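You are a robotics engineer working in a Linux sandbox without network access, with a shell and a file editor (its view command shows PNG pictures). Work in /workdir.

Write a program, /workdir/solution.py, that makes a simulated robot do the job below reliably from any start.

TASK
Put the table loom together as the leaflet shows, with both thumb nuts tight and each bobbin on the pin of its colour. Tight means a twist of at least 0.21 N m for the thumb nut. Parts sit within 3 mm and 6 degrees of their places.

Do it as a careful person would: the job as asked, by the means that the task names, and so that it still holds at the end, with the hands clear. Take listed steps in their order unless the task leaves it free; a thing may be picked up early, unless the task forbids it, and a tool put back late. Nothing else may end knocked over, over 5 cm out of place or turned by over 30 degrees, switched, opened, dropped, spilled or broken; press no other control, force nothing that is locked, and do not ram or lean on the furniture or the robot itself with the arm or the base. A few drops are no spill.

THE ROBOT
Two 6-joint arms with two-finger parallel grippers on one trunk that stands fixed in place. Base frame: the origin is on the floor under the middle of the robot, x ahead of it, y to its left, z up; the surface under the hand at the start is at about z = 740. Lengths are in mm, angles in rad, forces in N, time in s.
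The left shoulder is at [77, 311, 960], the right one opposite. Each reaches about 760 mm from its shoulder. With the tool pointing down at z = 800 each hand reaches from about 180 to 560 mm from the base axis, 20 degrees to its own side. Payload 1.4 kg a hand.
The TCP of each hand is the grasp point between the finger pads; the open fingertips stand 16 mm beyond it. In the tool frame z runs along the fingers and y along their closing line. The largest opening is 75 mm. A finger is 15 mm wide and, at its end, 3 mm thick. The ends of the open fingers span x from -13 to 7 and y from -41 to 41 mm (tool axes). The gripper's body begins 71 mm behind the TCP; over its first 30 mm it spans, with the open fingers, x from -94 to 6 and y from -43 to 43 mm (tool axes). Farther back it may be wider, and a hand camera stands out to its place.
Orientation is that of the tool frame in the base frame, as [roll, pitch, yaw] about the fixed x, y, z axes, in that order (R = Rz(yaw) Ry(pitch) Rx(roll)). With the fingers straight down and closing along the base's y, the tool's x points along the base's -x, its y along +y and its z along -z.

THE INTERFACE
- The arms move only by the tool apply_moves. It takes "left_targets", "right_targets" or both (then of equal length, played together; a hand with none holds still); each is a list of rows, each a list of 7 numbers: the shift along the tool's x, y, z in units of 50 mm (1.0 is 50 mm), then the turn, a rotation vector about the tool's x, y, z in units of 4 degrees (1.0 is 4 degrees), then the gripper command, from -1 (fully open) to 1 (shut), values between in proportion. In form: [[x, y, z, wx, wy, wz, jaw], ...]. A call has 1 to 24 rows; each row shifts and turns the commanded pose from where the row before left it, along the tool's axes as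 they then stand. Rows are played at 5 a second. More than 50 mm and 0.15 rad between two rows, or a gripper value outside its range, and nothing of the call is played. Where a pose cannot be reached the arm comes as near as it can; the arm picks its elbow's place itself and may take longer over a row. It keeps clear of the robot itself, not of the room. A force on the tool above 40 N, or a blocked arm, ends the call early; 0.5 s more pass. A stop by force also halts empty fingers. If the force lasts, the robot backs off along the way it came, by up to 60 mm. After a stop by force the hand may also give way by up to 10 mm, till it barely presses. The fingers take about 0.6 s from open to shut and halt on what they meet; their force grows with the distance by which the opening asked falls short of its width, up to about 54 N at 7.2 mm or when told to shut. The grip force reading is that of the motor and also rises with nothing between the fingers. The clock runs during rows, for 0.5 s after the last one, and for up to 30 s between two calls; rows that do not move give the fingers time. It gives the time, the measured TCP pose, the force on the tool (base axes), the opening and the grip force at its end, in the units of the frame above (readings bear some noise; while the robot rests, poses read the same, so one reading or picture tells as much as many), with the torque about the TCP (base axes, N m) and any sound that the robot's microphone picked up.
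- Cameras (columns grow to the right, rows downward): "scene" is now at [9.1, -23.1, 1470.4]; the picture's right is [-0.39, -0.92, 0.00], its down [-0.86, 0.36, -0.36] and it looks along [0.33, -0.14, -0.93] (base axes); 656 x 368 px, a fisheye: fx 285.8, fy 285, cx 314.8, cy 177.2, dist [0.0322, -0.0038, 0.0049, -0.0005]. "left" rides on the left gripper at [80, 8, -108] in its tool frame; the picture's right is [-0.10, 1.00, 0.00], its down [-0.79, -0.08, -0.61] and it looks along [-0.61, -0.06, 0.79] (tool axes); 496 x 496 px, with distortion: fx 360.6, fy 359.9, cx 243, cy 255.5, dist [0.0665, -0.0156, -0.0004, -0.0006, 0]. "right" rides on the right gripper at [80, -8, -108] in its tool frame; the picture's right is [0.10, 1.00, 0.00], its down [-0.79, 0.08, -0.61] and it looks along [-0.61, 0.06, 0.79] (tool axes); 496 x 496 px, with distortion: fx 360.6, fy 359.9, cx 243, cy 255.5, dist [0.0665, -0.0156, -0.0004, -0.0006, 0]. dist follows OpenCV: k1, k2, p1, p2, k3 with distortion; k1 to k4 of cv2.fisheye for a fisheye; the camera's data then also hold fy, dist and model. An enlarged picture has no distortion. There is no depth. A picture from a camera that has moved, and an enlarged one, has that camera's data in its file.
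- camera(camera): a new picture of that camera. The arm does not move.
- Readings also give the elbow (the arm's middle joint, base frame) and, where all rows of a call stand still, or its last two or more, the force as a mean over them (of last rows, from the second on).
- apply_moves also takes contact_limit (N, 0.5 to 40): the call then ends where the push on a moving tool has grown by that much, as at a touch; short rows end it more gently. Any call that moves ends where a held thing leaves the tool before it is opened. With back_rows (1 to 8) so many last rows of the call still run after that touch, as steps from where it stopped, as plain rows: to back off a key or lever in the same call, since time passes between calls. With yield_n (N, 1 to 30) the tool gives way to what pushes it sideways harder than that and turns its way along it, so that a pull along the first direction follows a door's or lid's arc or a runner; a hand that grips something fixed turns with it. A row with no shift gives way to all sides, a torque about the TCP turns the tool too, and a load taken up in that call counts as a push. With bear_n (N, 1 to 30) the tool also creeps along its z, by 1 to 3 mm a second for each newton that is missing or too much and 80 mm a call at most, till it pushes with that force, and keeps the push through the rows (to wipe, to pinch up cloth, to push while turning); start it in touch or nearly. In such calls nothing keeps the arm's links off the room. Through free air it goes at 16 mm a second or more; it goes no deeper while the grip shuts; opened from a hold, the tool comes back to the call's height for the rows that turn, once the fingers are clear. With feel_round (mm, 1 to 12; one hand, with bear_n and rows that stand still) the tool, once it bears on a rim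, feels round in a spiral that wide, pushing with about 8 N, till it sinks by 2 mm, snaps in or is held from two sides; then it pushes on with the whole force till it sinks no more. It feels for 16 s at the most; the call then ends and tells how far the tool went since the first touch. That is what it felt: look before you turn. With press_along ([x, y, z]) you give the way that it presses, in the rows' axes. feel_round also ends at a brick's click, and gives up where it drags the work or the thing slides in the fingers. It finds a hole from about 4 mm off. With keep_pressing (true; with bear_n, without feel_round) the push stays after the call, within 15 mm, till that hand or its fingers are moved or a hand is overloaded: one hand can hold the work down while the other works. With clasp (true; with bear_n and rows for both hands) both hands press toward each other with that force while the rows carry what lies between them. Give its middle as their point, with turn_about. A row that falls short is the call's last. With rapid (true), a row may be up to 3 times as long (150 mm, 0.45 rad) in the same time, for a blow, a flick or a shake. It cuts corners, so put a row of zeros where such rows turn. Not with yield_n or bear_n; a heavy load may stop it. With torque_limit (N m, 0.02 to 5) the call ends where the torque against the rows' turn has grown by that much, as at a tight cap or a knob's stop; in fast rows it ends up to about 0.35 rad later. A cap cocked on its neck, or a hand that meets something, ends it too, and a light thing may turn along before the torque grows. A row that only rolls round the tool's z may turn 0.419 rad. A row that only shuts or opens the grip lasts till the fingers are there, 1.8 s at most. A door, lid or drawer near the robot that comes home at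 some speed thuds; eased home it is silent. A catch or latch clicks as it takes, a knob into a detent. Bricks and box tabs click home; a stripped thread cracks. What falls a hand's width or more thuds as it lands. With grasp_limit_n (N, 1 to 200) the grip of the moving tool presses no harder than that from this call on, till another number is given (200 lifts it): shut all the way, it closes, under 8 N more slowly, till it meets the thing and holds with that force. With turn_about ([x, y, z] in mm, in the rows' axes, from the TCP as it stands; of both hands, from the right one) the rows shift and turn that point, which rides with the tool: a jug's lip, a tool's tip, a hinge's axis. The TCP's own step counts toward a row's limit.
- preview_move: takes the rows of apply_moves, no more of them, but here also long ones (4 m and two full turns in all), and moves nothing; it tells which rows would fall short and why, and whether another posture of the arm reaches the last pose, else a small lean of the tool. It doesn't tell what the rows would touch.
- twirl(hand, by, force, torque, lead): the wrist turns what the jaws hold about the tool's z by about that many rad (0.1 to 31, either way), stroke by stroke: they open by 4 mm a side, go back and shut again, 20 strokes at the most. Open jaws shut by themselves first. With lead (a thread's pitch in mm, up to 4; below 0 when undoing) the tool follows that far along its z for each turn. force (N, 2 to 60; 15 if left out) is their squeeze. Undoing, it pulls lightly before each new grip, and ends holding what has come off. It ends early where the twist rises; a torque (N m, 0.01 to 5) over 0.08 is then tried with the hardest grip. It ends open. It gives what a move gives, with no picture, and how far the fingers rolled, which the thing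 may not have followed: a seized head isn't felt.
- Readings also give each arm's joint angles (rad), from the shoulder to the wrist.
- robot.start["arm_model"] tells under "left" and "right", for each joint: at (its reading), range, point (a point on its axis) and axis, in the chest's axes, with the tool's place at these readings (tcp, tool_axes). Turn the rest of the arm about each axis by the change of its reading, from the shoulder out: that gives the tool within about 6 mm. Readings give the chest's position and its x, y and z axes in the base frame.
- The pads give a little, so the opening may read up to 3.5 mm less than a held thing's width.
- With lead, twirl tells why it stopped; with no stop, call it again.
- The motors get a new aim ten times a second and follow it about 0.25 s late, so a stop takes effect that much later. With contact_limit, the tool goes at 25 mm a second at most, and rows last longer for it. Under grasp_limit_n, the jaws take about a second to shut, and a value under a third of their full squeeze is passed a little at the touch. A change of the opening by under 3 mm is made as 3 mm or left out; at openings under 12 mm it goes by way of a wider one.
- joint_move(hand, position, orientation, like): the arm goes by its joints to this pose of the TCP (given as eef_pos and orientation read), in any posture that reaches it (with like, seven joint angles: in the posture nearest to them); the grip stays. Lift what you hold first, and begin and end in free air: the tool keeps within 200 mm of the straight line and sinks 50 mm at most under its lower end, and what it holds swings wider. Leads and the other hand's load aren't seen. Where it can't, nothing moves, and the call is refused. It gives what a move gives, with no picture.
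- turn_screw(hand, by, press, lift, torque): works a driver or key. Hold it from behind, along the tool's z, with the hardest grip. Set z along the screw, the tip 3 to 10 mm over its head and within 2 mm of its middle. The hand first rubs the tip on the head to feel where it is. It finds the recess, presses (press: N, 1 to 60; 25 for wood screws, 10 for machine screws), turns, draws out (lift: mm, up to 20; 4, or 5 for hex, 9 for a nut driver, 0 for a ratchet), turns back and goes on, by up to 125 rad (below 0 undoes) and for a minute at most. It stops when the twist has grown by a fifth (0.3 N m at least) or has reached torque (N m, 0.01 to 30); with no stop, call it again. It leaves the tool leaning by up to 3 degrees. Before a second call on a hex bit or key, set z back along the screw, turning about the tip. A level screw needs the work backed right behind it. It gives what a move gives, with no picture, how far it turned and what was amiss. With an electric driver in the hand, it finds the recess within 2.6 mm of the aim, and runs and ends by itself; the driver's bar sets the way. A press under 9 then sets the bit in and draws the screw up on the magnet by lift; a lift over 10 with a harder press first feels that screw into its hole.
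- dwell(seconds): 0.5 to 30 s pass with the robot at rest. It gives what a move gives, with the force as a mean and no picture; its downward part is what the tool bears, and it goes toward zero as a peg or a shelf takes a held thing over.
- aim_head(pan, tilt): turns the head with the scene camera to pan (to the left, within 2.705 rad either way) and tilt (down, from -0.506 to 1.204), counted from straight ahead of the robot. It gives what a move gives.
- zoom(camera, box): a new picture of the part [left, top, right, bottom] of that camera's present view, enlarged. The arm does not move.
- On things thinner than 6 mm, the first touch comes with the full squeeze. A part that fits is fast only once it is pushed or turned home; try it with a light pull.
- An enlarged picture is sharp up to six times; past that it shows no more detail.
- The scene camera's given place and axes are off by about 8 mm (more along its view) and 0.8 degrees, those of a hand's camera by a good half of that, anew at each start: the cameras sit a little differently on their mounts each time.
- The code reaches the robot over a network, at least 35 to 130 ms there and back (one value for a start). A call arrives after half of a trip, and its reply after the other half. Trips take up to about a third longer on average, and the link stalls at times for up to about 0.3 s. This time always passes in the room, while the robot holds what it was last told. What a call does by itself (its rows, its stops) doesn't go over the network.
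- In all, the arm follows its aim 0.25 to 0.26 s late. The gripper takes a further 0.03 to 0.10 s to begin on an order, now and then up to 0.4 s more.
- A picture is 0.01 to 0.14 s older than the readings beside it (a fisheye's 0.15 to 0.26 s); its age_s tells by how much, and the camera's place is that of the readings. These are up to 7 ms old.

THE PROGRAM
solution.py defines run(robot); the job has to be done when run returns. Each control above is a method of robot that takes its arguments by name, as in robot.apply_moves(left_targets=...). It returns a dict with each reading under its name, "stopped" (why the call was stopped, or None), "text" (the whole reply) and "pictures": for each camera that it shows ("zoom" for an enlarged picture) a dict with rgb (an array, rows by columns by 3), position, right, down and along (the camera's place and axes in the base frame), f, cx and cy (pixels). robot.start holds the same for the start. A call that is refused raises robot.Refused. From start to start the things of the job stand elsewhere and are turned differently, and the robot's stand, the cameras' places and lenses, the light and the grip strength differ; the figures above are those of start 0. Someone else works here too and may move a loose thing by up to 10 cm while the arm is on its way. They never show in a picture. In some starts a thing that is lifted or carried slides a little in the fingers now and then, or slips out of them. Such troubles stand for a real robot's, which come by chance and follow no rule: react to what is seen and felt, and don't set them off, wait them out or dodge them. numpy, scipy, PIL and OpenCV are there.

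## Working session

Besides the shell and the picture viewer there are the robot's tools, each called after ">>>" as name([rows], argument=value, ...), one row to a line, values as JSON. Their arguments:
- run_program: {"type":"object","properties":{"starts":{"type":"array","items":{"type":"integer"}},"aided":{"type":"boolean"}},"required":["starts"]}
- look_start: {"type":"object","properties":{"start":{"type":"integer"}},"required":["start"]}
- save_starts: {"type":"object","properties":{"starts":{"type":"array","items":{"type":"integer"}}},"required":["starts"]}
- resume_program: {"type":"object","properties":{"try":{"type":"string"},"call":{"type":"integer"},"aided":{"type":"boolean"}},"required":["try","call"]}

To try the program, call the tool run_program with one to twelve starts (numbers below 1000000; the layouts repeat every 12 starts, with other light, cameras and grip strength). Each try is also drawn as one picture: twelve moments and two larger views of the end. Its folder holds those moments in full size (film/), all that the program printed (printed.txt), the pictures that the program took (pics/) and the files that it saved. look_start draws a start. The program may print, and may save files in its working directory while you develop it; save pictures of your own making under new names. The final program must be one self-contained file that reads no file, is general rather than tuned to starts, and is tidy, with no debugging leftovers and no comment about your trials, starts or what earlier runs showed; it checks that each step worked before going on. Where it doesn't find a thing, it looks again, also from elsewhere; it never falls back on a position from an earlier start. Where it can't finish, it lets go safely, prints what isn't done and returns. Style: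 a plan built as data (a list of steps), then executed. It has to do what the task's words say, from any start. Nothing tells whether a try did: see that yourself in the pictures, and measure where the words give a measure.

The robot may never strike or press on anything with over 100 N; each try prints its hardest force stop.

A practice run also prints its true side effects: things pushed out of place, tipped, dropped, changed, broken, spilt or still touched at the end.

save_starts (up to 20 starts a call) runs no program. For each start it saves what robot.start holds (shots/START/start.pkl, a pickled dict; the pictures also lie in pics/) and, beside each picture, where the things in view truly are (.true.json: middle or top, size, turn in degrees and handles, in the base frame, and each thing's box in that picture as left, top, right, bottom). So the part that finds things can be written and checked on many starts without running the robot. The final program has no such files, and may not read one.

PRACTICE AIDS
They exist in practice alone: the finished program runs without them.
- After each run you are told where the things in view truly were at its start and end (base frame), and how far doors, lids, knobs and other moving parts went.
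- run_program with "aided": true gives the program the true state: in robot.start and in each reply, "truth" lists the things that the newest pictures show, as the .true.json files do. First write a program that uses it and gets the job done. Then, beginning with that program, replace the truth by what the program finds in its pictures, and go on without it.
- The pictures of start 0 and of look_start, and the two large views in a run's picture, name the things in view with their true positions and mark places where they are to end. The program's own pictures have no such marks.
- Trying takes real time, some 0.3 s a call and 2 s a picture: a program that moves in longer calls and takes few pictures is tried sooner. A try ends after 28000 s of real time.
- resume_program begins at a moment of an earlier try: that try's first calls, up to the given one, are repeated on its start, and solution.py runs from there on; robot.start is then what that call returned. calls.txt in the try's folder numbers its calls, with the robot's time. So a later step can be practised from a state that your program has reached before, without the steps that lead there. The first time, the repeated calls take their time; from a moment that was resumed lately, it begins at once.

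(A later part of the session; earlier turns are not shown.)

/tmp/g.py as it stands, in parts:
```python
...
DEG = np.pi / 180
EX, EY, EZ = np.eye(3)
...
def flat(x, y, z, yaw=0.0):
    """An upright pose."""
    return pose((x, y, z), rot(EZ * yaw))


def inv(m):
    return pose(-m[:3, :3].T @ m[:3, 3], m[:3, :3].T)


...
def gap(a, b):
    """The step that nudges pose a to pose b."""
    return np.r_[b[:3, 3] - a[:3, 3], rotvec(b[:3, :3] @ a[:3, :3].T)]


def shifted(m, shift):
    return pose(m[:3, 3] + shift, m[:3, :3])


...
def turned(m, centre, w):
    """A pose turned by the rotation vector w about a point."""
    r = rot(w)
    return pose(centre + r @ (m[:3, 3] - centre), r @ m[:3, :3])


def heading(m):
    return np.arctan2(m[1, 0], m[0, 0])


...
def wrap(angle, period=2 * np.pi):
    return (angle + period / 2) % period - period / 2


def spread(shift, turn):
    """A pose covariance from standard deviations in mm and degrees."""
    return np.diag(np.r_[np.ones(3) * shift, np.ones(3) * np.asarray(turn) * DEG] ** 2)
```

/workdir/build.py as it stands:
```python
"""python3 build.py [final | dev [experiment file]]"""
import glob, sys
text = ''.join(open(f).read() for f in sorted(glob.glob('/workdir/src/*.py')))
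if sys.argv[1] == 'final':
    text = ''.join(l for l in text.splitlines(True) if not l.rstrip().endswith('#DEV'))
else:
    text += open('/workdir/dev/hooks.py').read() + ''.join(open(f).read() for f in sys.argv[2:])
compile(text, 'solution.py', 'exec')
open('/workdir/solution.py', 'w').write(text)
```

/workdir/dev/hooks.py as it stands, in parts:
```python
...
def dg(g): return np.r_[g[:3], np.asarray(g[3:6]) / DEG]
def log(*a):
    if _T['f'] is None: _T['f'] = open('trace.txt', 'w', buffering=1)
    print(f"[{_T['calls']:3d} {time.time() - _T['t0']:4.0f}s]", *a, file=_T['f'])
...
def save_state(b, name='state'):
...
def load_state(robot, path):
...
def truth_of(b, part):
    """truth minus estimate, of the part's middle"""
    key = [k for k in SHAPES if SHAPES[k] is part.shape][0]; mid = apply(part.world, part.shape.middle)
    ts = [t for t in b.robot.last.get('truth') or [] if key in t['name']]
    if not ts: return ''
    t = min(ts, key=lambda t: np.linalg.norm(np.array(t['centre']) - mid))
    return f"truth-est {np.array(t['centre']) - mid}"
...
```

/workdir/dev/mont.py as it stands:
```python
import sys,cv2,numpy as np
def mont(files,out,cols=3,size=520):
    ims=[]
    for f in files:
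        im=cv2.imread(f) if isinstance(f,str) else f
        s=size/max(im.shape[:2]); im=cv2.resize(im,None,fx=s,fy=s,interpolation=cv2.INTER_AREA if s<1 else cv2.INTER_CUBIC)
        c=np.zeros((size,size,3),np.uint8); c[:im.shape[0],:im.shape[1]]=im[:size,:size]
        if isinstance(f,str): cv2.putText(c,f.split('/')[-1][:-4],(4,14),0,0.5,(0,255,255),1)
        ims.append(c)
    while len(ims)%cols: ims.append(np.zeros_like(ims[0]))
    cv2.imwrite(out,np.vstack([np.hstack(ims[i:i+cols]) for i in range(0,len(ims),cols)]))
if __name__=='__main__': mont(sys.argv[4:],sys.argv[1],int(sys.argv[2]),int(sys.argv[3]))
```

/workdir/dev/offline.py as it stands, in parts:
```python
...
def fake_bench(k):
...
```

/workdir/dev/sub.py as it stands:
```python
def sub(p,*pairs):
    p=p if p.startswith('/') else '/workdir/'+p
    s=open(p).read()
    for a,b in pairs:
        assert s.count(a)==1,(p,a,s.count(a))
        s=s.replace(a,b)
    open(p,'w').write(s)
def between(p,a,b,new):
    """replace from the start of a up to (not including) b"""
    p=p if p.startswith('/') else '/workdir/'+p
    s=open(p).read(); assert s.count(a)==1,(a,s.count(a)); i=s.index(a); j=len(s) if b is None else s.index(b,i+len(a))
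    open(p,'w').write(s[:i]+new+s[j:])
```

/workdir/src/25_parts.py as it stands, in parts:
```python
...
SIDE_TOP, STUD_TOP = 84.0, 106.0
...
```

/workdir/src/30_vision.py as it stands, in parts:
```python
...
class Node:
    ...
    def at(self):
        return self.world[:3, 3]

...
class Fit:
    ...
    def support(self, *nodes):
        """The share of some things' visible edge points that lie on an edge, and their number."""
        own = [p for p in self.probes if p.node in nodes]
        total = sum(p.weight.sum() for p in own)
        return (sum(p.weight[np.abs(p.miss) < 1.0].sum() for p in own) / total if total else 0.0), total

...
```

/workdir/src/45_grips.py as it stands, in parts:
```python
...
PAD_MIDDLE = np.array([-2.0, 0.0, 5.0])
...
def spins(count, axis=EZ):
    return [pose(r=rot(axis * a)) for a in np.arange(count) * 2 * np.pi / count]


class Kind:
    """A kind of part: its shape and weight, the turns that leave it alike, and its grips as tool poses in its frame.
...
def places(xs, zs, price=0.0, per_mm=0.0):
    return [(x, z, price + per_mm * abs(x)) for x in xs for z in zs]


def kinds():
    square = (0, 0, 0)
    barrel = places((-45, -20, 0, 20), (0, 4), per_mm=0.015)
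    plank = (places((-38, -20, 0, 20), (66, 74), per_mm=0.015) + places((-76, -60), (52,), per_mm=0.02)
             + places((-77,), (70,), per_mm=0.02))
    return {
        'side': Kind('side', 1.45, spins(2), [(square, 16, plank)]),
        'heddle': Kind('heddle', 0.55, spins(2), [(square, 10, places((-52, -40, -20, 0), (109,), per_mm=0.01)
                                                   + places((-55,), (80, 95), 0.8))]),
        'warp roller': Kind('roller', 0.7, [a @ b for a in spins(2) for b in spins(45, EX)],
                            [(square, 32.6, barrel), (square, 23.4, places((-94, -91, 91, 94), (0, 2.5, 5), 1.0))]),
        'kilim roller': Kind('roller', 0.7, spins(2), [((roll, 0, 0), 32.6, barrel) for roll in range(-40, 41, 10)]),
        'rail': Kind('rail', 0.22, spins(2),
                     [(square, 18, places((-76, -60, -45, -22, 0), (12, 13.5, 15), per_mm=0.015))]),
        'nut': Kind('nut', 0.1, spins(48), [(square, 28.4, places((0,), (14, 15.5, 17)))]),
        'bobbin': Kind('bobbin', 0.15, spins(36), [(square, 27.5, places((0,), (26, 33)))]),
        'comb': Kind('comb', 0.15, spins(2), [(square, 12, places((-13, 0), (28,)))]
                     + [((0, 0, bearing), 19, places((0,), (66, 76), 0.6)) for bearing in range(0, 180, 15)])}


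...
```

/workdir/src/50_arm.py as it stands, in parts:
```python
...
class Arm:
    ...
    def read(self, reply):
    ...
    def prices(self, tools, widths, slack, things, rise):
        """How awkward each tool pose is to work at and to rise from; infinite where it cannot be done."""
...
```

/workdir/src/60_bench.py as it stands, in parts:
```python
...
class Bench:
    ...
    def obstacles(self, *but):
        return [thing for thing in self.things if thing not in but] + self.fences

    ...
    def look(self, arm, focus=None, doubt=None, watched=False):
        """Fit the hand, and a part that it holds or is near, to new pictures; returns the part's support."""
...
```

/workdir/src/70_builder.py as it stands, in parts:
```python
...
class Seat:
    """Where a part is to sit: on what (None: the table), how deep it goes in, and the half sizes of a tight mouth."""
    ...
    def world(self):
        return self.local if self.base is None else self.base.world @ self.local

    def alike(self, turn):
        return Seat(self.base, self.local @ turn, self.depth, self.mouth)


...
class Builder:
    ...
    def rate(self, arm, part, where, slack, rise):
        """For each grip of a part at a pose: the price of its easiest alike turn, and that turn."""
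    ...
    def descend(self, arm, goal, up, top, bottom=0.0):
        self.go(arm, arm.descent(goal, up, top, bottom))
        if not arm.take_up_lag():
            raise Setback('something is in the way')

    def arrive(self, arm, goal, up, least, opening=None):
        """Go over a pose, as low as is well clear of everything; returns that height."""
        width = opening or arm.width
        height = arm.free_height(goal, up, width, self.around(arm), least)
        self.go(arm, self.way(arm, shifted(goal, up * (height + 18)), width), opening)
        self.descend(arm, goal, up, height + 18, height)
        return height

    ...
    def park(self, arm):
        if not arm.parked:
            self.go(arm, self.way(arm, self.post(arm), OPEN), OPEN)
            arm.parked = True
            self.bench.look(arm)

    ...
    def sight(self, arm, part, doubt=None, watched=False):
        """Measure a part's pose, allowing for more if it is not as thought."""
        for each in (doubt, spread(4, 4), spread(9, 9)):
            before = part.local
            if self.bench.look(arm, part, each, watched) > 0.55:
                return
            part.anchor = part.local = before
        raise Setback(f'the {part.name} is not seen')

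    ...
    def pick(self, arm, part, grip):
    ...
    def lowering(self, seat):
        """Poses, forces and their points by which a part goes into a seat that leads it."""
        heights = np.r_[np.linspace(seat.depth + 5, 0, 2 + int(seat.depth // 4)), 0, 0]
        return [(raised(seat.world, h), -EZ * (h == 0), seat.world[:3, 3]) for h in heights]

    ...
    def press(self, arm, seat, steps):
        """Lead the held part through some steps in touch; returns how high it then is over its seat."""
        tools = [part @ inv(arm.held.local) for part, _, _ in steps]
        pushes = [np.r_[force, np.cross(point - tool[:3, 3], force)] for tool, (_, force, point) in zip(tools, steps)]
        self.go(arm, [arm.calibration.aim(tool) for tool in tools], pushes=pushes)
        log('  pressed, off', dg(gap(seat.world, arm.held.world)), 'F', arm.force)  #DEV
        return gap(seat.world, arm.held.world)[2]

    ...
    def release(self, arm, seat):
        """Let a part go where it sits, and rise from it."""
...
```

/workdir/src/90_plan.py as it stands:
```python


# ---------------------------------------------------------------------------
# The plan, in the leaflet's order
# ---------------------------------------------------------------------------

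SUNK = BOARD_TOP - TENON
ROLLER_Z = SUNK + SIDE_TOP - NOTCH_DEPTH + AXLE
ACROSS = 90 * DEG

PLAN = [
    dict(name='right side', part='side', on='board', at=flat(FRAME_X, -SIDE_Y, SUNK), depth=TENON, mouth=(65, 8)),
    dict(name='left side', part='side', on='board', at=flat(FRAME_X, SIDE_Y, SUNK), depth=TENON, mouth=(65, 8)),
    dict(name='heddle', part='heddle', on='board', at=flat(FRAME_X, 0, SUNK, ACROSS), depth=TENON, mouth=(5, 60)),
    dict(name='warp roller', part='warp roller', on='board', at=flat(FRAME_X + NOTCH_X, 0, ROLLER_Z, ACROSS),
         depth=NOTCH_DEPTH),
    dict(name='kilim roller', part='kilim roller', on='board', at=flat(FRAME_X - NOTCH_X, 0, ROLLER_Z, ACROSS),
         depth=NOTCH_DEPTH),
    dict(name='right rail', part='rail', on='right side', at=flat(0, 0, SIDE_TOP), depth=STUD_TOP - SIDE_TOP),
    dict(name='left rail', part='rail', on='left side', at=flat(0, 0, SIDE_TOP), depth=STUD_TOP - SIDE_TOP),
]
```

>>> run_program(starts=[0,3,4], aided=true)

```text
start 0: the program ran to its end; ended at 234 s after 145 calls; force stops 0; side effects: none; picture: runs/017_start0/film.png
truly, at the start (base frame, mm): loom side middle [560.0, 295.0, 797.0], turned -90.0 degrees; top rail middle [560.0, 195.0, 750.0], turned -90.0 degrees; loom side middle [560.0, 245.0, 797.0], turned -90.0 degrees; top rail middle [560.0, 145.0, 750.0], turned -90.0 degrees; kilim roller middle [585.0, -322.0, 760.0], turned -91.0 degrees; warp roller middle [648.0, -323.0, 760.0], turned -91.0 degrees; slatted heddle middle [560.0, 95.0, 803.0], turned 0.0 degrees; weaving comb middle [483.0, -411.0, 790.0], turned -1.0 degrees; red bobbin middle [519.0, -353.0, 766.0], turned -91.0 degrees; blue bobbin middle [521.0, -229.0, 766.0], turned -91.0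 degrees; yellow bobbin middle [520.0, -291.0, 766.0], turned -91.0 degrees; thumb nut middle [458.0, -261.0, 751.0], turned 89.0 degrees; thumb nut middle [458.0, -326.0, 751.0], turned 89.0 degrees; red yarn tray middle [554.0, -322.0, 747.0], turned -91.0 degrees; yellow t-shirt middle [635.0, 434.0, 775.0], its own corners (two of the hem, then the upper outer ends) [[656.0, 344.0, 754.0], [669.0, 429.0, 742.0], [707.0, 504.0, 741.0], [545.0, 395.0, 744.0]], the middle of its top edge [594.0, 520.0, 744.0], 22% lying open; orange napkin middle [619.0, -567.0, 758.0], its own corners [[627.0, -548.0, 741.0], [721.0, -593.0, 741.0], [531.0, -557.0, 780.0], [483.0, -553.0, 741.0]], 22% lying open
truly, at the end (base frame, mm): loom side middle [609.0, 5.0, 801.0], turned -90.0 degrees; top rail middle [556.0, 128.0, 750.0], turned -86.0 degrees; loom side middle [610.0, -145.0, 801.0], turned -90.0 degrees; top rail middle [610.0, -146.0, 838.0], turned -90.0 degrees; kilim roller middle [549.0, -69.0, 818.0], turned -90.0 degrees; warp roller middle [669.0, -70.0, 818.0], turned -90.0 degrees; slatted heddle middle [610.0, -70.0, 807.0], turned -90.0 degrees; weaving comb middle [483.0, -411.0, 790.0], turned -1.0 degrees; red bobbin middle [520.0, -353.0, 766.0], turned -91.0 degrees; blue bobbin middle [521.0, -229.0, 766.0], turned -91.0 degrees; yellow bobbin middle [521.0, -291.0, 766.0], turned -91.0 degrees; thumb nut middle [459.0, -261.0, 751.0], turned 89.0 degrees; thumb nut middle [458.0, -326.0, 751.0], turned 89.0 degrees; red frame tray middle [560.0, 195.0, 747.0], turned -90.0 degrees; yellow t-shirt middle [635.0, 434.0, 775.0], its own corners (two of the hem, then the upper outer ends) [[656.0, 344.0, 754.0], [669.0, 429.0, 742.0], [707.0, 504.0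, 741.0], [545.0, 395.0, 744.0]], the middle of its top edge [594.0, 520.0, 744.0], 22% lying open; loom board middle [585.0, -70.0, 766.0], turned -90.0 degrees
CRASH <run_path>.Setback: the top rail is not seen

start 3: the program ran to its end; ended at 258 s after 173 calls; force stops 0; side effects: none; picture: runs/017_start3/film.png
truly, at the start (base frame, mm): loom side middle [560.0, 395.0, 797.0], turned -90.0 degrees; top rail middle [560.0, 295.0, 750.0], turned -90.0 degrees; loom side middle [560.0, 345.0, 797.0], turned -90.0 degrees; top rail middle [560.0, 245.0, 750.0], turned -90.0 degrees; kilim roller middle [591.0, -235.0, 760.0], turned -90.0 degrees; warp roller middle [654.0, -235.0, 760.0], turned -90.0 degrees; slatted heddle middle [560.0, 195.0, 803.0], turned 0.0 degrees; weaving comb middle [490.0, -325.0, 790.0], turned 0.0 degrees; red bobbin middle [526.0, -267.0, 766.0], turned -90.0 degrees; blue bobbin middle [526.0, -143.0, 766.0], turned -90.0 degrees; yellow bobbin middle [541.0, -200.0, 766.0], turned 30.0 degrees; thumb nut middle [464.0, -175.0, 751.0], turned 90.0 degrees; thumb nut middle [464.0, -240.0, 751.0], turned 90.0 degrees; red frame tray middle [560.0, 295.0, 747.0], turned -90.0 degrees; orange napkin middle [619.0, -467.0, 758.0], its own corners [[628.0, -448.0, 741.0], [721.0, -492.0, 741.0], [531.0, -457.0, 780.0], [483.0, -453.0, 741.0]], 22% lying open; red yarn tray middle [560.0, -235.0, 747.0], turned -90.0 degrees
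truly, at the end (base frame, mm): loom side middle [609.0, 105.0, 801.0], turned -90.0 degrees; top rail middle [609.0, 106.0, 838.0], turned -90.0 degrees; loom side middle [610.0, -45.0, 801.0], turned -90.0 degrees; top rail middle [609.0, -45.0, 838.0], turned -90.0 degrees; kilim roller middle [549.0, 29.0, 818.0], turned -90.0 degrees; warp roller middle [669.0, 28.0, 818.0], turned -90.0 degrees; slatted heddle middle [610.0, 30.0, 807.0], turned -90.0 degrees; weaving comb middle [491.0, -325.0, 790.0], turned 0.0 degrees; red bobbin middle [527.0, -268.0, 766.0], turned -90.0 degrees; blue bobbin middle [527.0, -144.0, 766.0], turned -90.0 degrees; yellow bobbin middle [543.0, -201.0, 766.0], turned 29.0 degrees; thumb nut middle [470.0, -175.0, 751.0], turned 92.0 degrees; thumb nut middle [470.0, -240.0, 751.0], turned 90.0 degrees; loom board middle [585.0, 30.0, 766.0], turned -90.0 degrees; red frame tray middle [560.0, 295.0, 747.0], turned -90.0 degrees; loom leaflet middle [830.0, -6.0, 873.0], turned -87.0 degrees

start 4: the program ran to its end; ended at 35 s after 26 calls; force stops 0; side effects: none; picture: runs/017_start4/film.png
truly, at the start (base frame, mm): loom side middle [560.0, 245.0, 797.0], turned -90.0 degrees; top rail middle [560.0, 145.0, 750.0], turned -90.0 degrees; loom side middle [560.0, 195.0, 797.0], turned -90.0 degrees; top rail middle [560.0, 95.0, 750.0], turned -90.0 degrees; kilim roller middle [587.0, -381.0, 760.0], turned -90.0 degrees; warp roller middle [650.0, -381.0, 760.0], turned -90.0 degrees; slatted heddle middle [560.0, 45.0, 803.0], turned 0.0 degrees; weaving comb middle [486.0, -471.0, 790.0], turned 0.0 degrees; red bobbin middle [540.0, -395.0, 766.0], turned -179.0 degrees; blue bobbin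 middle [523.0, -289.0, 766.0], turned -90.0 degrees; yellow bobbin middle [522.0, -351.0, 766.0], turned -90.0 degrees; thumb nut middle [461.0, -321.0, 751.0], turned 90.0 degrees; thumb nut middle [460.0, -386.0, 751.0], turned 90.0 degrees; yellow t-shirt middle [635.0, 384.0, 775.0], its own corners (two of the hem, then the upper outer ends) [[656.0, 294.0, 754.0], [669.0, 379.0, 742.0], [707.0, 454.0, 741.0], [545.0, 345.0, 744.0]], the middle of its top edge [594.0, 470.0, 744.0], 22% lying open; red yarn tray middle [556.0, -381.0, 747.0], turned -90.0 degrees
truly, at the end (base frame, mm): loom side middle [560.0, 245.0, 797.0], turned -90.0 degrees; top rail middle [560.0, 145.0, 750.0], turned -90.0 degrees; loom side middle [556.0, 200.0, 803.0], turned -89.0 degrees; top rail middle [560.0, 95.0, 750.0], turned -90.0 degrees; kilim roller middle [587.0, -381.0, 760.0], turned -90.0 degrees; warp roller middle [650.0, -381.0, 760.0], turned -90.0 degrees; slatted heddle middle [560.0, 45.0, 803.0], turned 0.0 degrees; weaving comb middle [486.0, -471.0, 790.0], turned 0.0 degrees; red bobbin middle [540.0, -395.0, 766.0], turned -179.0 degrees; blue bobbin middle [523.0, -289.0, 766.0], turned -90.0 degrees; yellow bobbin middle [522.0, -351.0, 766.0], turned -90.0 degrees; thumb nut middle [461.0, -321.0, 751.0], turned 90.0 degrees; thumb nut middle [460.0, -386.0, 751.0], turned 90.0 degrees; red frame tray middle [560.0, 145.0, 747.0], turned -90.0 degrees; yellow t-shirt middle [635.0, 384.0, 775.0], its own corners (two of the hem, then the upper outer ends) [[656.0, 294.0, 754.0], [669.0, 379.0, 742.0], [707.0, 454.0, 741.0], [545.0, 345.0, 744.0]], the middle of its top edge [594.0, 470.0, 744.0], 22% lying open; loom board middle [585.0, -120.0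, 766.0], turned -90.0 degrees
CRASH <run_path>.Setback: stopped in row 3 (right hand): the held thing left the tool; the commanded pose is now the measured one
```

```bash
cd /workdir; grep -v "look\| lag\|saved\|direct" runs/017_start3/trace.txt | cut -c1-190; grep -c . runs/017_start3/trace.txt
```

```text
[  5   17s]   p001 survey
[  6   19s]   p002 mount left 0.87
[  7   21s]   p003 mount right 0.97
[ 11   35s] STEP right side
[ 11   36s]   leg 1.0 left pick [555. 345. 818.] lean 60 az -0 tiltY -0 spare 224 room 0.87 put [605. -45. 823.] lean 60 az -0 tiltY 0 spare 49 room 0.96 grip [-5.3  0.  74.8]
[ 16   49s]   at grip, off [ 0.9 -0.5  0.3 -0.   0.   0.3]
[ 17   51s]   width 15.6 of 16.0
[ 27   86s]   over seat, off [ 0.1  1.1 -1.4  0.1  0.2  0. ] truth-est [ 0.6  1.  -0.6]
[ 28   95s]   pressed, off [-0.8 -0.2 -1.1 -0.2  0.3 -0.2] F [-3.   1.3  1.4]
[ 32  104s]   released, off [-0.2 -0.3  0.4  0.2  0.1 -0.1] truth-est [ 0.2  0.6 -0.4]
[ 32  104s] STEP left side
[ 32  104s]   leg 0.6 left pick [555. 395. 812.] lean 45 az 0 tiltY 0 spare 164 room 1.17 put [605. 105. 816.] lean 45 az -0 tiltY 0 spare 84 room 1.19 grip [-4.9  0.  68.1]
[ 37  118s]   at grip, off [0.  0.3 0.7 0.1 0.4 0.2]
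[ 38  121s]   width 15.6 of 16.0
[ 47  149s]   over seat, off [-0.5 -0.2 -0.4 -0.1  0.1 -0.3] truth-est [ 0.3  0.9 -0.5]
[ 48  159s]   pressed, off [-1.4 -0.9 -0.8 -0.6  0.2  0.1] F [-2.6  0.7  2.1]
[ 52  166s]   released, off [0.2 0.1 0.1 0.3 0.  0.1] truth-est [-0.2  0.1 -0.1]
[ 52  166s] STEP heddle
[ 52  166s]   leg 3.4 left pick [535. 195. 851.] lean 83 az 0 tiltY 0 spare 274 room 0.17 put [610.  55. 856.] lean 82 az -90 tiltY -0 spare 35 room 0.17 grip [-25.2   0.  107.7]
[ 57  179s]   at grip, off [ 0.1 -0.4 -0.   0.1  0.1 -0. ]
[ 58  182s]   width 9.1 of 10.0
[ 67  215s]   over seat, off [ 0.8  1.6 -1.1  0.3 -0.4  0.3] truth-est [0.2 1.8 0.1]
[ 70  221s]   over seat, off [-1.5 -0.5 -1.3  0.1  0.2 -0.1] truth-est [-0.1  1.5  0.2]
[ 73  230s]   over seat, off [ 0.2 -0.7 -0.1 -0.3 -0.2 -0.1] truth-est [-0.5  1.4  0. ]
[ 74  238s]   pressed, off [-0.6  1.  -1.   0.3  0.4 -0.1] F [-1.6 -0.5  2.2]
[ 78  245s]   released, off [ 0.3 -0.6 -0.4 -0.1 -0.2  0.2] truth-est [-0.   0.6  0.4]
[ 78  245s] STEP warp roller
[ 78  246s]   leg 5.0 right pick [ 650. -327.  769.] lean 24 az -0 tiltY 24 spare 39 room 0.61 put [663. -62. 827.] lean 40 az -0 tiltY 40 spare 46 room 0.20 grip [92.  0. 10.]
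[ 86  269s]   at grip, off [ 1.  -0.9  0.7  0.5  0.5  0.4]
[ 87  273s]   width 22.9 of 23.4
[ 96  296s]   over seat, off [ 2.5 -0.2  5.5 -0.1  0.  -0.4] truth-est [ 1.3 -1.6 -1.5]
[ 99  304s]   over seat, off [-0.3 -0.1 -3.1 -0.1  0.1  0.2] truth-est [ 1.2 -1.8 -1.9]
[100  308s]   pressed, off [-0.7 -0.7 -0.6 -0.1  0.1 -0. ] F [-0.5  0.9  2.6]
[104  317s]   released, off [ 0.3 -2.4 -1.1 -0.2 -0.   0.1] truth-est [-0.5  0.4  0.1]
[104  317s] STEP kilim roller
[104  317s]   leg 2.0 right pick [ 589. -240.  766.] lean 46 az 80 tiltY -10 spare 40 room 0.41 put [549.  25. 825.] lean 46 az 80 tiltY -10 spare 49 room 0.93 grip [-4.9  1.1  6. ]
[110  339s]   at grip, off [ 0.2 -0.3 -0.1  0.1  0.2 -0.2]
[111  346s]   width 30.9 of 32.6
[120  376s]   over seat, off [ 2.7 -3.8  2.6 -0.3 -0.8 -0.3] truth-est [ 0.3 -0.7  0.4]
[123  385s]   over seat, off [-0.4 -0.9 -6.  -0.5  0.4 -0. ] truth-est [ 0.4 -1.6  0. ]
[124  391s]   pressed, off [-1.  -0.1 -0.2 -0.3 -0.  -0.1] F [ 0.8 -0.2  0.4]
[128  400s]   released, off [-0.5 -0.4 -1.3  0.2  0.  -0.1] truth-est [ 0.6 -0.9  0.3]
[128  400s] STEP right rail
[128  400s]   leg 4.5 left pick [479. 245. 761.] lean 45 az -0 tiltY 0 spare 251 room 0.75 put [528. -44. 849.] lean 45 az -0 tiltY 0 spare 56 room 1.04 grip [-80.9   0.   17.1]
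[135  423s]   at grip, off [ 0.1  0.2 -0.7 -0.2 -0.6  0.2]
[136  426s]   width 16.9 of 18.0
[145  455s]   over seat, off [ 0.5  1.5 -0.7  0.   0.   0.2] truth-est [-0.1  0.5 -0.8]
[148  463s]   over seat, off [-0.3  0.5 -1.3  0.3  0.1  0. ] truth-est [ 0.9  0.8 -0.2]
[149  469s]   pressed, off [-0.4  0.1 -0.4  0.1 -0.1  0.2] F [ 0.1 -0.3  2.8]
[153  477s]   released, off [-0.5  0.   0.   0.6 -0.1  0.1] truth-est [ 0.1  0.2 -0.4]
[153  477s] STEP left rail
[153  477s]   leg 3.5 left pick [533. 295. 761.] lean 45 az 0 tiltY 0 spare 202 room 0.98 put [583. 105. 849.] lean 45 az 0 tiltY 0 spare 97 room 1.24 grip [-26.9   0.   17.1]
[158  490s]   at grip, off [0.1 1.  0.1 0.1 0.1 0.1]
[159  493s]   width 16.9 of 18.0
[168  516s]   over seat, off [-0.8  0.3 -1.1 -0.1  0.1  0. ] truth-est [-0.4 -0.3  0.1]
[169  521s]   pressed, off [-1.3  0.5  0.  -0.   0.3  0. ] F [-0.7  0.   1. ]
[173  529s]   released, off [-0.6  0.2  0.2  0.3  0.   0.1] truth-est [-0.1  0.5 -0.1]
[173  529s] end; robot time 488 cpu 43 clock None
157
```

```bash
cd /workdir; grep -v "look\| lag\|saved\|direct" runs/017_start0/trace.txt | cut -c1-170 | head -62;  grep -A12 "STEP left rail" runs/017_start0/trace.txt | cut -c1-200; tail -n +8 runs/017_start4/trace.txt | cut -c1-200 | head -22
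```

```text
[  5   14s]   p001 survey
[  6   17s]   p002 mount left 0.98
[  7   19s]   p003 mount right 0.95
[ 11   33s] STEP right side
[ 11   33s]   leg 2.7 left pick [517. 245. 810.] lean 68 az -0 tiltY -0 spare 279 room 0.48 put [ 567. -145.  814.] lean 67 az 0 tiltY 0 spare 20 room 0.75 grip [-43.4   
[ 16   52s]   at grip, off [-0.3 -0.4  1.1 -0.   0.1  0.1]
[ 17   55s]   width 15.6 of 16.0
[ 27   95s]   over seat, off [-0.7  0.8 -2.4  0.2  0.2 -0.2] truth-est [ 0.3 -0.1  0.5]
[ 28  105s]   pressed, off [-2.  -1.9 -2.4 -0.1  0.4 -0.3] F [-3.   3.3  3.5]
[ 32  113s]   released, off [ 0.1 -1.3 -0.3 -0.3  0.1 -0. ] truth-est [-0.1  0.9  0.3]
[ 32  113s] STEP left side
[ 32  113s]   leg 0.8 left pick [555. 295. 819.] lean 53 az -0 tiltY -0 spare 203 room 0.98 put [605.   5. 823.] lean 52 az -0 tiltY -0 spare 59 room 1.07 grip [-5.2  0. 
[ 37  128s]   at grip, off [-0.4  0.1 -0.3  0.1 -0.3 -0.1]
[ 38  131s]   width 15.6 of 16.0
[ 47  160s]   over seat, off [ 0.4 -0.6 -0.2  0.3 -0.  -0.3] truth-est [0.6 1.8 0.3]
[ 48  169s]   pressed, off [-1.9 -1.1 -1.5 -0.6  0.2  0.2] F [-1.4  1.   3.6]
[ 52  177s]   released, off [-0.7 -1.2  0.4  0.   0.1  0.4] truth-est [ 0.9  1.3 -0.4]
[ 52  177s] STEP heddle
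[ 52  177s]   leg 2.7 left pick [535.  95. 851.] lean 82 az -0 tiltY 0 spare 231 room 0.32 put [610. -45. 856.] lean 83 az -90 tiltY -0 spare 24 room 0.32 grip [-25.2   0
[ 57  193s]   at grip, off [ 1.1 -0.3  0.4 -0.1  0.1 -0.1]
[ 58  196s]   width 9.2 of 10.0
[ 67  230s]   over seat, off [ 0.5  0.1  0.9 -0.5 -0.2 -0.2] truth-est [0.3 1.2 0. ]
[ 68  238s]   pressed, off [-2.2 -1.  -2.7  0.2  0.2  0. ] F [-2.5  1.6  2.8]
[ 72  247s]   released, off [ 0.  -0.3 -1.   0.3 -0.2 -0.1] truth-est [0.3 0.6 1. ]
[ 72  247s] STEP warp roller
[ 72  248s]   leg 4.7 right pick [ 642. -415.  769.] lean 24 az -1 tiltY 24 spare 27 room 0.75 put [ 663. -162.  827.] lean 40 az -0 tiltY 40 spare 75 room 0.34 grip [92.
[ 80  275s]   at grip, off [ 1.3 -1.1  1.2 -0.2  0.1  0. ]
[ 81  278s]   width 22.8 of 23.4
[ 91  305s]   over seat, off [-0.1 -0.1 -0.7  0.3  0.2 -0.2] truth-est [-0.9  1.1  0.7]
[ 92  310s]   pressed, off [-0.5 -0.2 -3.  -0.3  0.1 -0. ] F [1.1 0.  0.7]
[ 96  320s]   released, off [-0.4 -0.7 -1.8  0.  -0.  -0.2] truth-est [-0.5  0.7  0.8]
[ 96  320s] STEP kilim roller
[ 96  321s]   leg 1.7 right pick [ 583. -326.  768.] lean 24 az 66 tiltY -10 spare 48 room 0.40 put [549. -74. 827.] lean 25 az 67 tiltY -10 spare 46 room 0.74 grip [-3.8
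[102  347s]   at grip, off [ 1.   1.4  2.2 -0.1 -0.1  0.2]
[103  350s]   width 30.8 of 32.6
[112  380s]   over seat, off [-0.3 -0.1 -0.8  0.2 -0.1  0. ] truth-est [-0.8  0.1  0.8]
[113  385s]   pressed, off [-0.8 -0.3 -1.8 -0.4  0.5 -0. ] F [ 0.8 -0.5  0. ]
[117  394s]   released, off [-0.7  0.7 -1.7 -0.1  0.  -0.1] truth-est [-0.2  0.4  0.7]
[117  394s] STEP right rail
[117  396s]   leg 5.6 right pick [479. 145. 761.] lean 45 az 0 tiltY 0 spare 19 room 0.75 put [ 529. -145.  849.] lean 45 az -0 tiltY -0 spare 162 room 1.19 grip [-80.9  
[123  421s]   at grip, off [-1.4 -0.8  0.  -0.2  0.   0. ]
[124  425s]   width 16.8 of 18.0
[133  455s]   over seat, off [ 0.7 -0.3 -0.4  0.6  0.1  0.2] truth-est [-0.3  0.8  0.7]
[134  463s]   pressed, off [-0.9  0.   2.  -0.1  0.3  0.2] F [ 0.1  0.6 -0.1]
[138  472s]   released, off [-1.   0.4  0.3 -1.  -0.  -0.1] truth-est [ 0.7 -0.9  0.1]
[138  472s] STEP left rail
[138  472s]   leg 3.8 left pick [533. 195. 761.] lean 45 az 0 tiltY 0 spare 187 room 1.05 put [582.   5. 849.] lean 45 az 0 tiltY -0 spare 47 room 1.07 grip [-26.9   0.  
[145  494s] Traceback (most recent call last):
  File "solution.py", line 1567, in run
    try: (globals().get('experiment') or _run)(R)
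         ~~~~~~~~~~~~~~~~~~~~~~~~~~~~~~~~~~~~~^^^
  File "solution.py", line 1595, in experiment
    do_steps(b, B, None)
    ~~~~~~~~^^^^^^^^^^^^
  File "solution.py", line 1588, in do_steps
    B.carry(part, seat, stages); part.step = step['name']; done[step['name']] = part
    ~~~~~~~^^^^^^^^^^^^^^^^^^^^
  File "solution.py", line 1459, in carry
    self.pick(leg.arm, part, leg.grip)
    ~~~~~~~~~^^^^^^^^^^^^^^^^^^^^^^^^^
  File "solution.py", line 1354, in pick
    self.sight(arm, part, spread((2, 2, 0.3), (0.2, 0.2, 2)))
[138  472s] STEP left rail
[138  472s]   direct 3.8
[138  472s]   leg 3.8 left pick [533. 195. 761.] lean 45 az 0 tiltY 0 spare 187 room 1.05 put [582.   5. 849.] lean 45 az 0 tiltY -0 spare 47 room 1.07 grip [-26.9   0.   17.1]
[140  481s]   p044 look right hand [-0.2  0.3 -0.2  0.1  0.1 -0. ] rest [  0.7 671.5]
[142  489s]     lag [-0.  -0.3  2.4  0.2 -0.3  0. ] bias [ 0.1  0.2 -1.6  0.   0.2  0.1] trail [ 1.  1.  1. -1.  1.  1.]
[143  491s]   p045 look left hand [ 0.   0.2 -0.  -0.  -0.   0. ] rest [ 0.8 75. ] top rail [ 0.2 -0.3  0.   0.  -0.  -0.6] [  0.1 136. ]
[144  492s]   p046 look left hand [-0.  0.  0.  0. -0. -0.] rest [ 0.8 75. ] top rail [ 0.4 -0.1 -0.9  0.   2.6  1.3] [  0.2 129. ]
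[145  494s]   p047 look left hand [-0.1  0.  -0.  -0.  -0.   0. ] rest [ 0.8 75. ] top rail [ 2.8  3.3 11.4 -0.6 17.  -5. ] [ 0.4 48. ]
[145  494s] Traceback (most recent call last):
  File "solution.py", line 1567, in run
    try: (globals().get('experiment') or _run)(R)
         ~~~~~~~~~~~~~~~~~~~~~~~~~~~~~~~~~~~~~^^^
  File "solution.py", line 1595, in experiment
[ 11   33s]   direct 3.4
[ 11   33s]   leg 3.4 right pick [478. 195. 814.] lean 67 az 0 tiltY -0 spare 24 room 0.60 put [ 527. -195.  818.] lean 68 az 0 tiltY 0 spare 257 room 0.59 grip [-82.4   0.   70.1]
[ 14   46s]     lag [ 1.1 -1.6  0.  -0.   0.1 -0.2] bias [0. 0. 0. 0. 0. 0.] trail [-1.  1.  1. -1. -1. -1.]
[ 15   49s]   p006 look right hand [ 15.7 -10.   -6.3  -3.6  -0.6  -0.5] rest [  0.7 314.3] loom side [-0.2  0.6  0.   0.   0.  -1.6] [  0.3 168.4]
[ 16   51s]   p007 look right hand [-0.2 -0.2  0.2  0.   0.   0.1] rest [  0.7 318.9] loom side [-1.6  0.6 -0.7  0.2  0.2 -0.1] [  0.8 140.8]
[ 17   55s]     lag [-0.6  2.5  1.   0.4 -0.3  0.2] bias [ 1.1 -1.6  0.  -0.   0.1 -0.2] trail [-0.9  1.   1.  -1.  -0.9 -0.9]
[ 18   57s]   p008 look right hand [-0.9 -0.1  0.1 -0.  -0.1  0.2] rest [  0.7 471.6] loom side [ 0.  -0.1 -0.  -0.  -0.  -0.2] [  0.5 130. ]
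[ 19   59s]   p009 look right hand [-0.1 -0.1 -0.1 -0.  -0.   0.1] rest [  0.7 471.8] loom side [-11.2  -1.8   6.9   0.9  -2.1   0.2] [  0.7 151. ]
[ 19   59s]   at grip, off [13.1  0.3 -4.8 -1.4  2.3 -0.1]
[ 20   61s]     lag [ 1.1 -0.5  0.1  0.   0.1 -0.2] bias [ 0.6  0.9  1.   0.4 -0.2 -0. ] trail [-1.  1.  1. -1. -1. -1.]
[ 21   62s]   p010 look right hand [-0.1 -0.6 -1.2 -0.1  0.1  0.1] rest [  0.7 465.5] loom side [-0.   0.2 -0.  -0.  -0.  -0.2] [  0.5 137. ]
[ 22   64s]   p011 look right hand [ 0.  -0.1 -0.1 -0.   0.   0. ] rest [  0.7 466.9] loom side [-4.6 -0.2  2.5  0.1 -1.8  0.2] [  0.8 143. ]
[ 22   64s]   at grip, off [ 5.5  0.5 -1.3 -0.2  1.8  0.1]
[ 23   67s]     lag [-1.5  0.2 -1.2 -0.1  0.2  0.1] bias [ 1.7  0.4  1.1  0.4 -0.2 -0.3] trail [-0.9  1.   0.9 -1.  -1.  -0.9]
[ 24   69s]   p012 look right hand [ 0.1 -0.4 -0.6 -0.   0.   0. ] rest [  0.6 457.4] loom side [ 0.1  0.1 -0.   0.  -0.  -0.1] [  0.7 142. ]
[ 24   69s]   at grip, off [ 1.6 -0.6  0.7  0.1 -0.2 -0. ]
[ 25   73s]   width 15.0 of 16.0
[ 26   76s]   STOPPED right: stopped in row 3 (right hand): the held thing left the tool; the commanded pose is now the measured one F [-0.9 -1.3 -0.4]
[ 26   76s] Traceback (most recent call last):
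  File "solution.py", line 1567, in run
    try: (globals().get('experiment') or _run)(R)
         ~~~~~~~~~~~~~~~~~~~~~~~~~~~~~~~~~~~~~^^^
```

```bash
cd /workdir; python3 dev/mont.py /tmp/m.png 3 560 runs/017_start4/ov/p00{5,6,7,8,9}.jpg runs/017_start4/ov/p012.jpg
```

```text
(no output)
```

View /tmp/m.png

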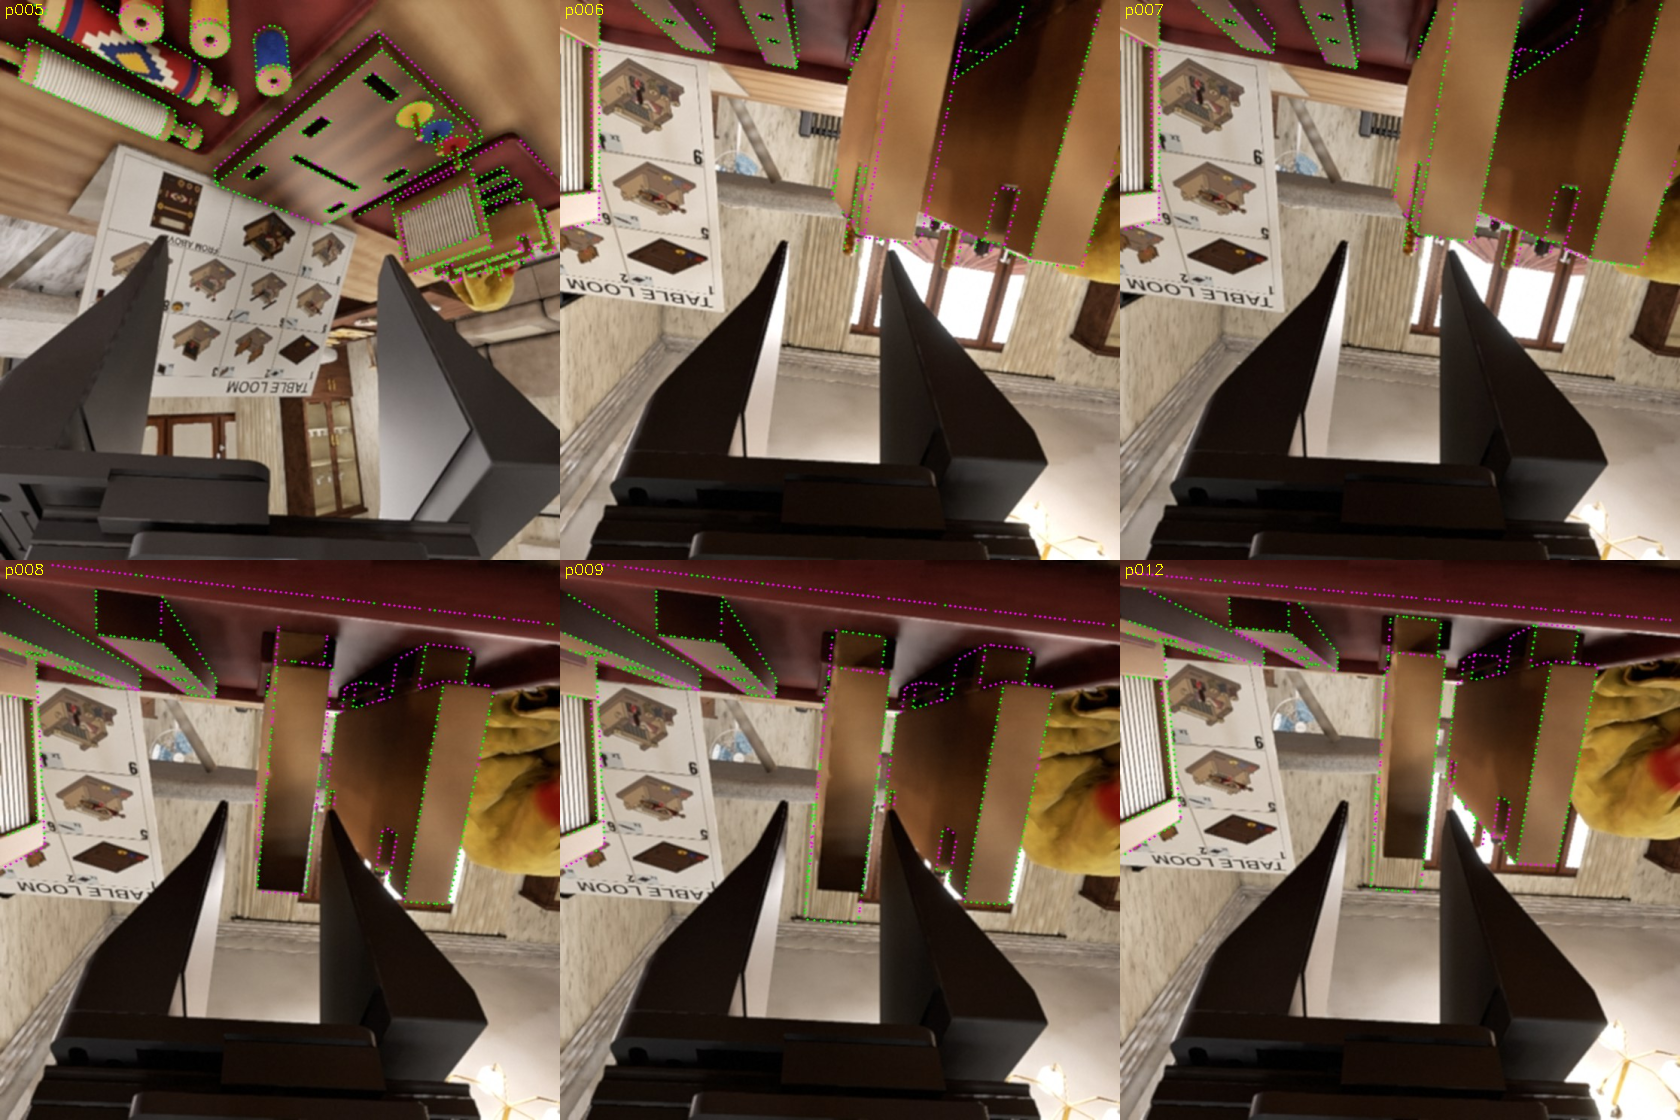

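```bash
cd /workdir; cat >> dev/offline.py <<'E'
def build_upto(b, name):
    done={'board':b.board}
    for step in PLAN:
        if step['name']==name: break
        seat = Seat(done[step['on']], step['at'], step['depth'], step.get('mouth'))
        parts = [t for t in b.things if t.kind is b.kinds[step['part']] and not getattr(t, 'step', None)]
        part = min(parts, key=lambda t: np.linalg.norm(t.at - seat.world[:3, 3]))
        part.parent=seat.base; part.local=seat.local; part.step=1; done[step['name']]=part
    return done
E
cat > /tmp/b.py <<'E'
exec(open('/workdir/dev/offline.py').read())
np.set_printoptions(precision=1,linewidth=250)
K=Kind('nut',.1,spins(72),[((0,0,0),28.4,places((-6,-3,0),(11,13,15)))])
lean=np.degrees(np.arctan2(K.grips[:,0,2],-K.grips[:,2,2])); pad=(K.grips@np.r_[PAD_MIDDLE,1])[:,:3]
for kk in (0,3,4):
  b=fake_bench(kk); B=Builder(b); done=build_upto(b,None)
  for sd in ('right side','left side'):
    W=done[sd].world@flat(0,0,96)
    for arm in b.arms:
        tools=(W@K.alike[:,None]@K.grips[None]).reshape(-1,4,4)
        p=arm.prices(tools,np.full(len(tools),28.4),3.0,b.obstacles(),12).reshape(72,-1)
        out=[]
        for g in range(len(K.grips)):
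            ok=np.isfinite(p[:,g]); best=(0,0)
            for i in range(72):
                n=0
                while n<72 and ok[(i+n)%72]: n+=1
                best=max(best,(n,i))
            if best[0]>1: out.append((best[0],-p[(best[1]+np.arange(best[0]))%72,g].mean(),best[1],g))
        print(kk,sd,arm.name,' | '.join(f'{(n-1)*5}deg from {wrap(i*5*DEG)/DEG:.0f} lean {lean[g]:.0f} pad {pad[g,0]:.0f},{pad[g,2]:.0f} p{-m:.1f}' for n,m,i,g in sorted(out)[::-1][:4]))
E
python3 /tmp/b.py
```

```text
0 right side left 
0 right side right 45deg from 40 lean 68 pad -6,15 p1.2 | 45deg from 35 lean 60 pad -6,15 p1.3 | 45deg from 35 lean 53 pad -6,15 p1.5 | 45deg from 30 lean 45 pad -6,15 p1.6
0 left side left 60deg from -95 lean 82 pad -6,15 p1.3 | 60deg from -95 lean 82 pad -6,13 p1.5 | 60deg from -95 lean 82 pad -6,11 p2.1 | 55deg from -95 lean 90 pad -6,15 p1.4
0 left side right 5deg from 60 lean 45 pad 0,15 p2.9
3 right side left 
3 right side right 50deg from 35 lean 60 pad -6,15 p1.4 | 50deg from 35 lean 60 pad -6,13 p2.6 | 45deg from 40 lean 68 pad -6,15 p1.1 | 45deg from 35 lean 53 pad -6,15 p1.5
3 left side left 55deg from -90 lean 82 pad -6,15 p1.5 | 55deg from -90 lean 82 pad -6,13 p1.6 | 55deg from -90 lean 82 pad -6,11 p2.3 | 50deg from -85 lean 60 pad -6,15 p1.4
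3 left side right 
4 right side left 
4 right side right 45deg from 35 lean 60 pad -6,15 p1.4 | 45deg from 30 lean 45 pad -6,15 p1.6 | 45deg from 35 lean 60 pad -6,13 p2.6 | 40deg from 40 lean 68 pad -6,15 p1.2
4 left side left 60deg from -95 lean 82 pad -6,15 p1.3 | 60deg from -95 lean 82 pad -6,13 p1.5 | 60deg from -95 lean 82 pad -6,11 p2.1 | 55deg from -95 lean 90 pad -6,15 p1.4
4 left side right 10deg from 60 lean 45 pad 0,15 p2.1 | 5deg from 65 lean 45 pad -3,15 p2.2 | 5deg from 65 lean 45 pad -6,15 p2.7 | 5deg from -40 lean 82 pad -6,11 p3.1
```

```bash
cd /workdir; python3 - <<'E'
exec(open('dev/sub.py').read())
sub('src/45_grips.py',("Kind('nut', 0.1, spins(48), [(square, 28.4, places((0,), (14, 15.5, 17)))])","Kind('nut', 0.1, spins(72), [(square, 28.4, places((0,), (15, 16.5)) + places((-3, -6), (15,), per_mm=0.1))])"))
sub('src/30_vision.py',("p.weight[np.abs(p.miss) < 1.0]","p.weight[np.abs(p.miss) < 0.85 * p.noise]"))
sub('src/70_builder.py',("""        for each in (doubt, spread(4, 4), spread(9, 9)):
""","""        wider = (spread(4, 4), spread(9, 9)) if part is arm.held or watched else (spread((6, 6, 0.4), (0.3, 0.3, 5)),)
        for each in (doubt, *wider):
"""))
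sub('src/90_plan.py',("""depth=STUD_TOP - SIDE_TOP),
]""","""depth=STUD_TOP - SIDE_TOP),
    dict(name='right nut', part='nut', on='right side', at=flat(0, 0, STUD_TOP - 3), depth=3),
    dict(name='left nut', part='nut', on='left side', at=flat(0, 0, STUD_TOP - 3), depth=3),
]"""))
E
cat > dev/e6.py <<'E'
def nut_truth(b, nut):
    ts = [t for t in b.robot.last.get('truth') or [] if 'nut' in t['name']]
    t = min(ts, key=lambda t: np.linalg.norm(np.array(t['centre']) - nut.at)) if ts else None
    return t and (t['centre'], t['yaw'], t['tilt'], {k: v for k, v in t.items() if k not in ('centre', 'yaw', 'tilt', 'box', 'name', 'size')})
def experiment(R):
    b = load_state(R, '/workdir/runs/017_start3/state_173.pkl'); B = Builder(b); L, A = b.arms
    side = [t for t in b.things if getattr(t, 'step', 0) == 'right side'][0]
    nut = max([t for t in b.things if 'nut' in t.name], key=lambda t: t.at[1]); K = nut.kind
    for t in b.things:
        if 'nut' in t.name: t.anchor = t.local = shifted(t.local, (6, 0, 0))
    lean = np.degrees(np.arctan2(K.grips[:, 0, 2], -K.grips[:, 2, 2])); pad = (K.grips @ np.r_[PAD_MIDDLE, 1])[:, :3]
    g = np.argmin(abs(lean - 45) + abs(pad[:, 0] + 3) + abs(pad[:, 2] - 15))
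    pr, turns = B.rate(A, nut, nut.world, 6, 35); log('pick price', pr[g])
    B.park(L); nut.anchor = nut.local = nut.local @ turns[g]
    B.pick(A, nut, g); save_state(b)
    seat = Seat(side, flat(0, 0, STUD_TOP - 3, 75 * DEG - heading(side.world)), 3)
    hover = lambda: B.lowering(seat)[0][0] @ inv(nut.local)
    h = B.arrive(A, hover(), EZ, 14); B.sight(A, nut, spread(2, 3), True)
    for k in range(4):
        B.descend(A, hover(), EZ, h); B.sight(A, nut, None, True); off = gap(B.lowering(seat)[0][0], nut.world); log('over', dg(off), truth_of(b, nut)); h = 18
        if np.abs(off[:2]).max() < 1: break
    save_state(b)
    B.press(A, seat, B.lowering(seat)[1:]); b.look(A, nut, None, True); log(nut_truth(b, nut), R.last['text'][-200:])
    B.press(A, seat, [(seat.world, -3 * EZ, seat.world[:3, 3])] * 3); b.look(A, nut, None, True); log(nut_truth(b, nut))
    save_state(b)
    for k in range(3):
        B.press(A, seat, [(turned(seat.world, seat.world[:3, 3], -EZ * a * DEG), -2 * EZ, seat.world[:3, 3]) for a in 15 * k + np.array([5, 10, 15, 15])]); log('T', A.torque * 100); b.look(A, nut, None, True); log(nut_truth(b, nut))
    save_state(b)
    B.release(A, Seat(side, inv(side.world) @ nut.world)); log(nut_truth(b, nut))
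    save_state(b)
E
python3 build.py dev dev/e6.py; tail -3 runs/017_start3/calls.txt
```

```text
171 257.9 s apply_moves
172 257.9 s zoom
173 258.0 s zoom
```

>>> resume_program(try="017_start3", call=173, aided=true)

```text
start 3: the program ran to its end; ended at 273 s after 6 calls; force stops 0; side effects: none; picture: runs/018_start3/film.png
truly, at the start (base frame, mm): loom side middle [560.0, 395.0, 797.0], turned -90.0 degrees; top rail middle [560.0, 295.0, 750.0], turned -90.0 degrees; loom side middle [560.0, 345.0, 797.0], turned -90.0 degrees; top rail middle [560.0, 245.0, 750.0], turned -90.0 degrees; kilim roller middle [591.0, -235.0, 760.0], turned -90.0 degrees; warp roller middle [654.0, -235.0, 760.0], turned -90.0 degrees; slatted heddle middle [560.0, 195.0, 803.0], turned 0.0 degrees; weaving comb middle [490.0, -325.0, 790.0], turned 0.0 degrees; red bobbin middle [526.0, -267.0, 766.0], turned -90.0 degrees; blue bobbin middle [526.0, -143.0, 766.0], turned -90.0 degrees; yellow bobbin middle [541.0, -200.0, 766.0], turned 30.0 degrees; thumb nut middle [464.0, -175.0, 751.0], turned 90.0 degrees; thumb nut middle [464.0, -240.0, 751.0], turned 90.0 degrees; red frame tray middle [560.0, 295.0, 747.0], turned -90.0 degrees; orange napkin middle [619.0, -467.0, 758.0], its own corners [[628.0, -448.0, 741.0], [721.0, -492.0, 741.0], [531.0, -457.0, 780.0], [483.0, -453.0, 741.0]], 22% lying open; red yarn tray middle [560.0, -235.0, 747.0], turned -90.0 degrees
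truly, at the end (base frame, mm): loom side middle [609.0, 105.0, 801.0], turned -90.0 degrees; top rail middle [609.0, 106.0, 838.0], turned -90.0 degrees; loom side middle [610.0, -45.0, 801.0], turned -90.0 degrees; top rail middle [609.0, -45.0, 838.0], turned -90.0 degrees; kilim roller middle [549.0, 29.0, 818.0], turned -90.0 degrees; warp roller middle [669.0, 28.0, 818.0], turned -90.0 degrees; slatted heddle middle [610.0, 30.0, 807.0], turned -90.0 degrees; weaving comb middle [491.0, -325.0, 790.0], turned 0.0 degrees; red bobbin middle [527.0, -268.0, 766.0], turned -90.0 degrees; blue bobbin middle [527.0, -144.0, 766.0], turned -90.0 degrees; yellow bobbin middle [543.0, -201.0, 766.0], turned 29.0 degrees; thumb nut middle [495.0, -192.0, 751.0], turned 88.0 degrees; thumb nut middle [470.0, -240.0, 751.0], turned 90.0 degrees; red yarn tray middle [562.0, -236.0, 747.0], turned -90.0 degrees; loom board middle [585.0, 30.0, 766.0], turned -90.0 degrees; red frame tray middle [560.0, 295.0, 747.0], turned -90.0 degrees
CRASH <run_path>.Setback: the thumb nut is not seen
```

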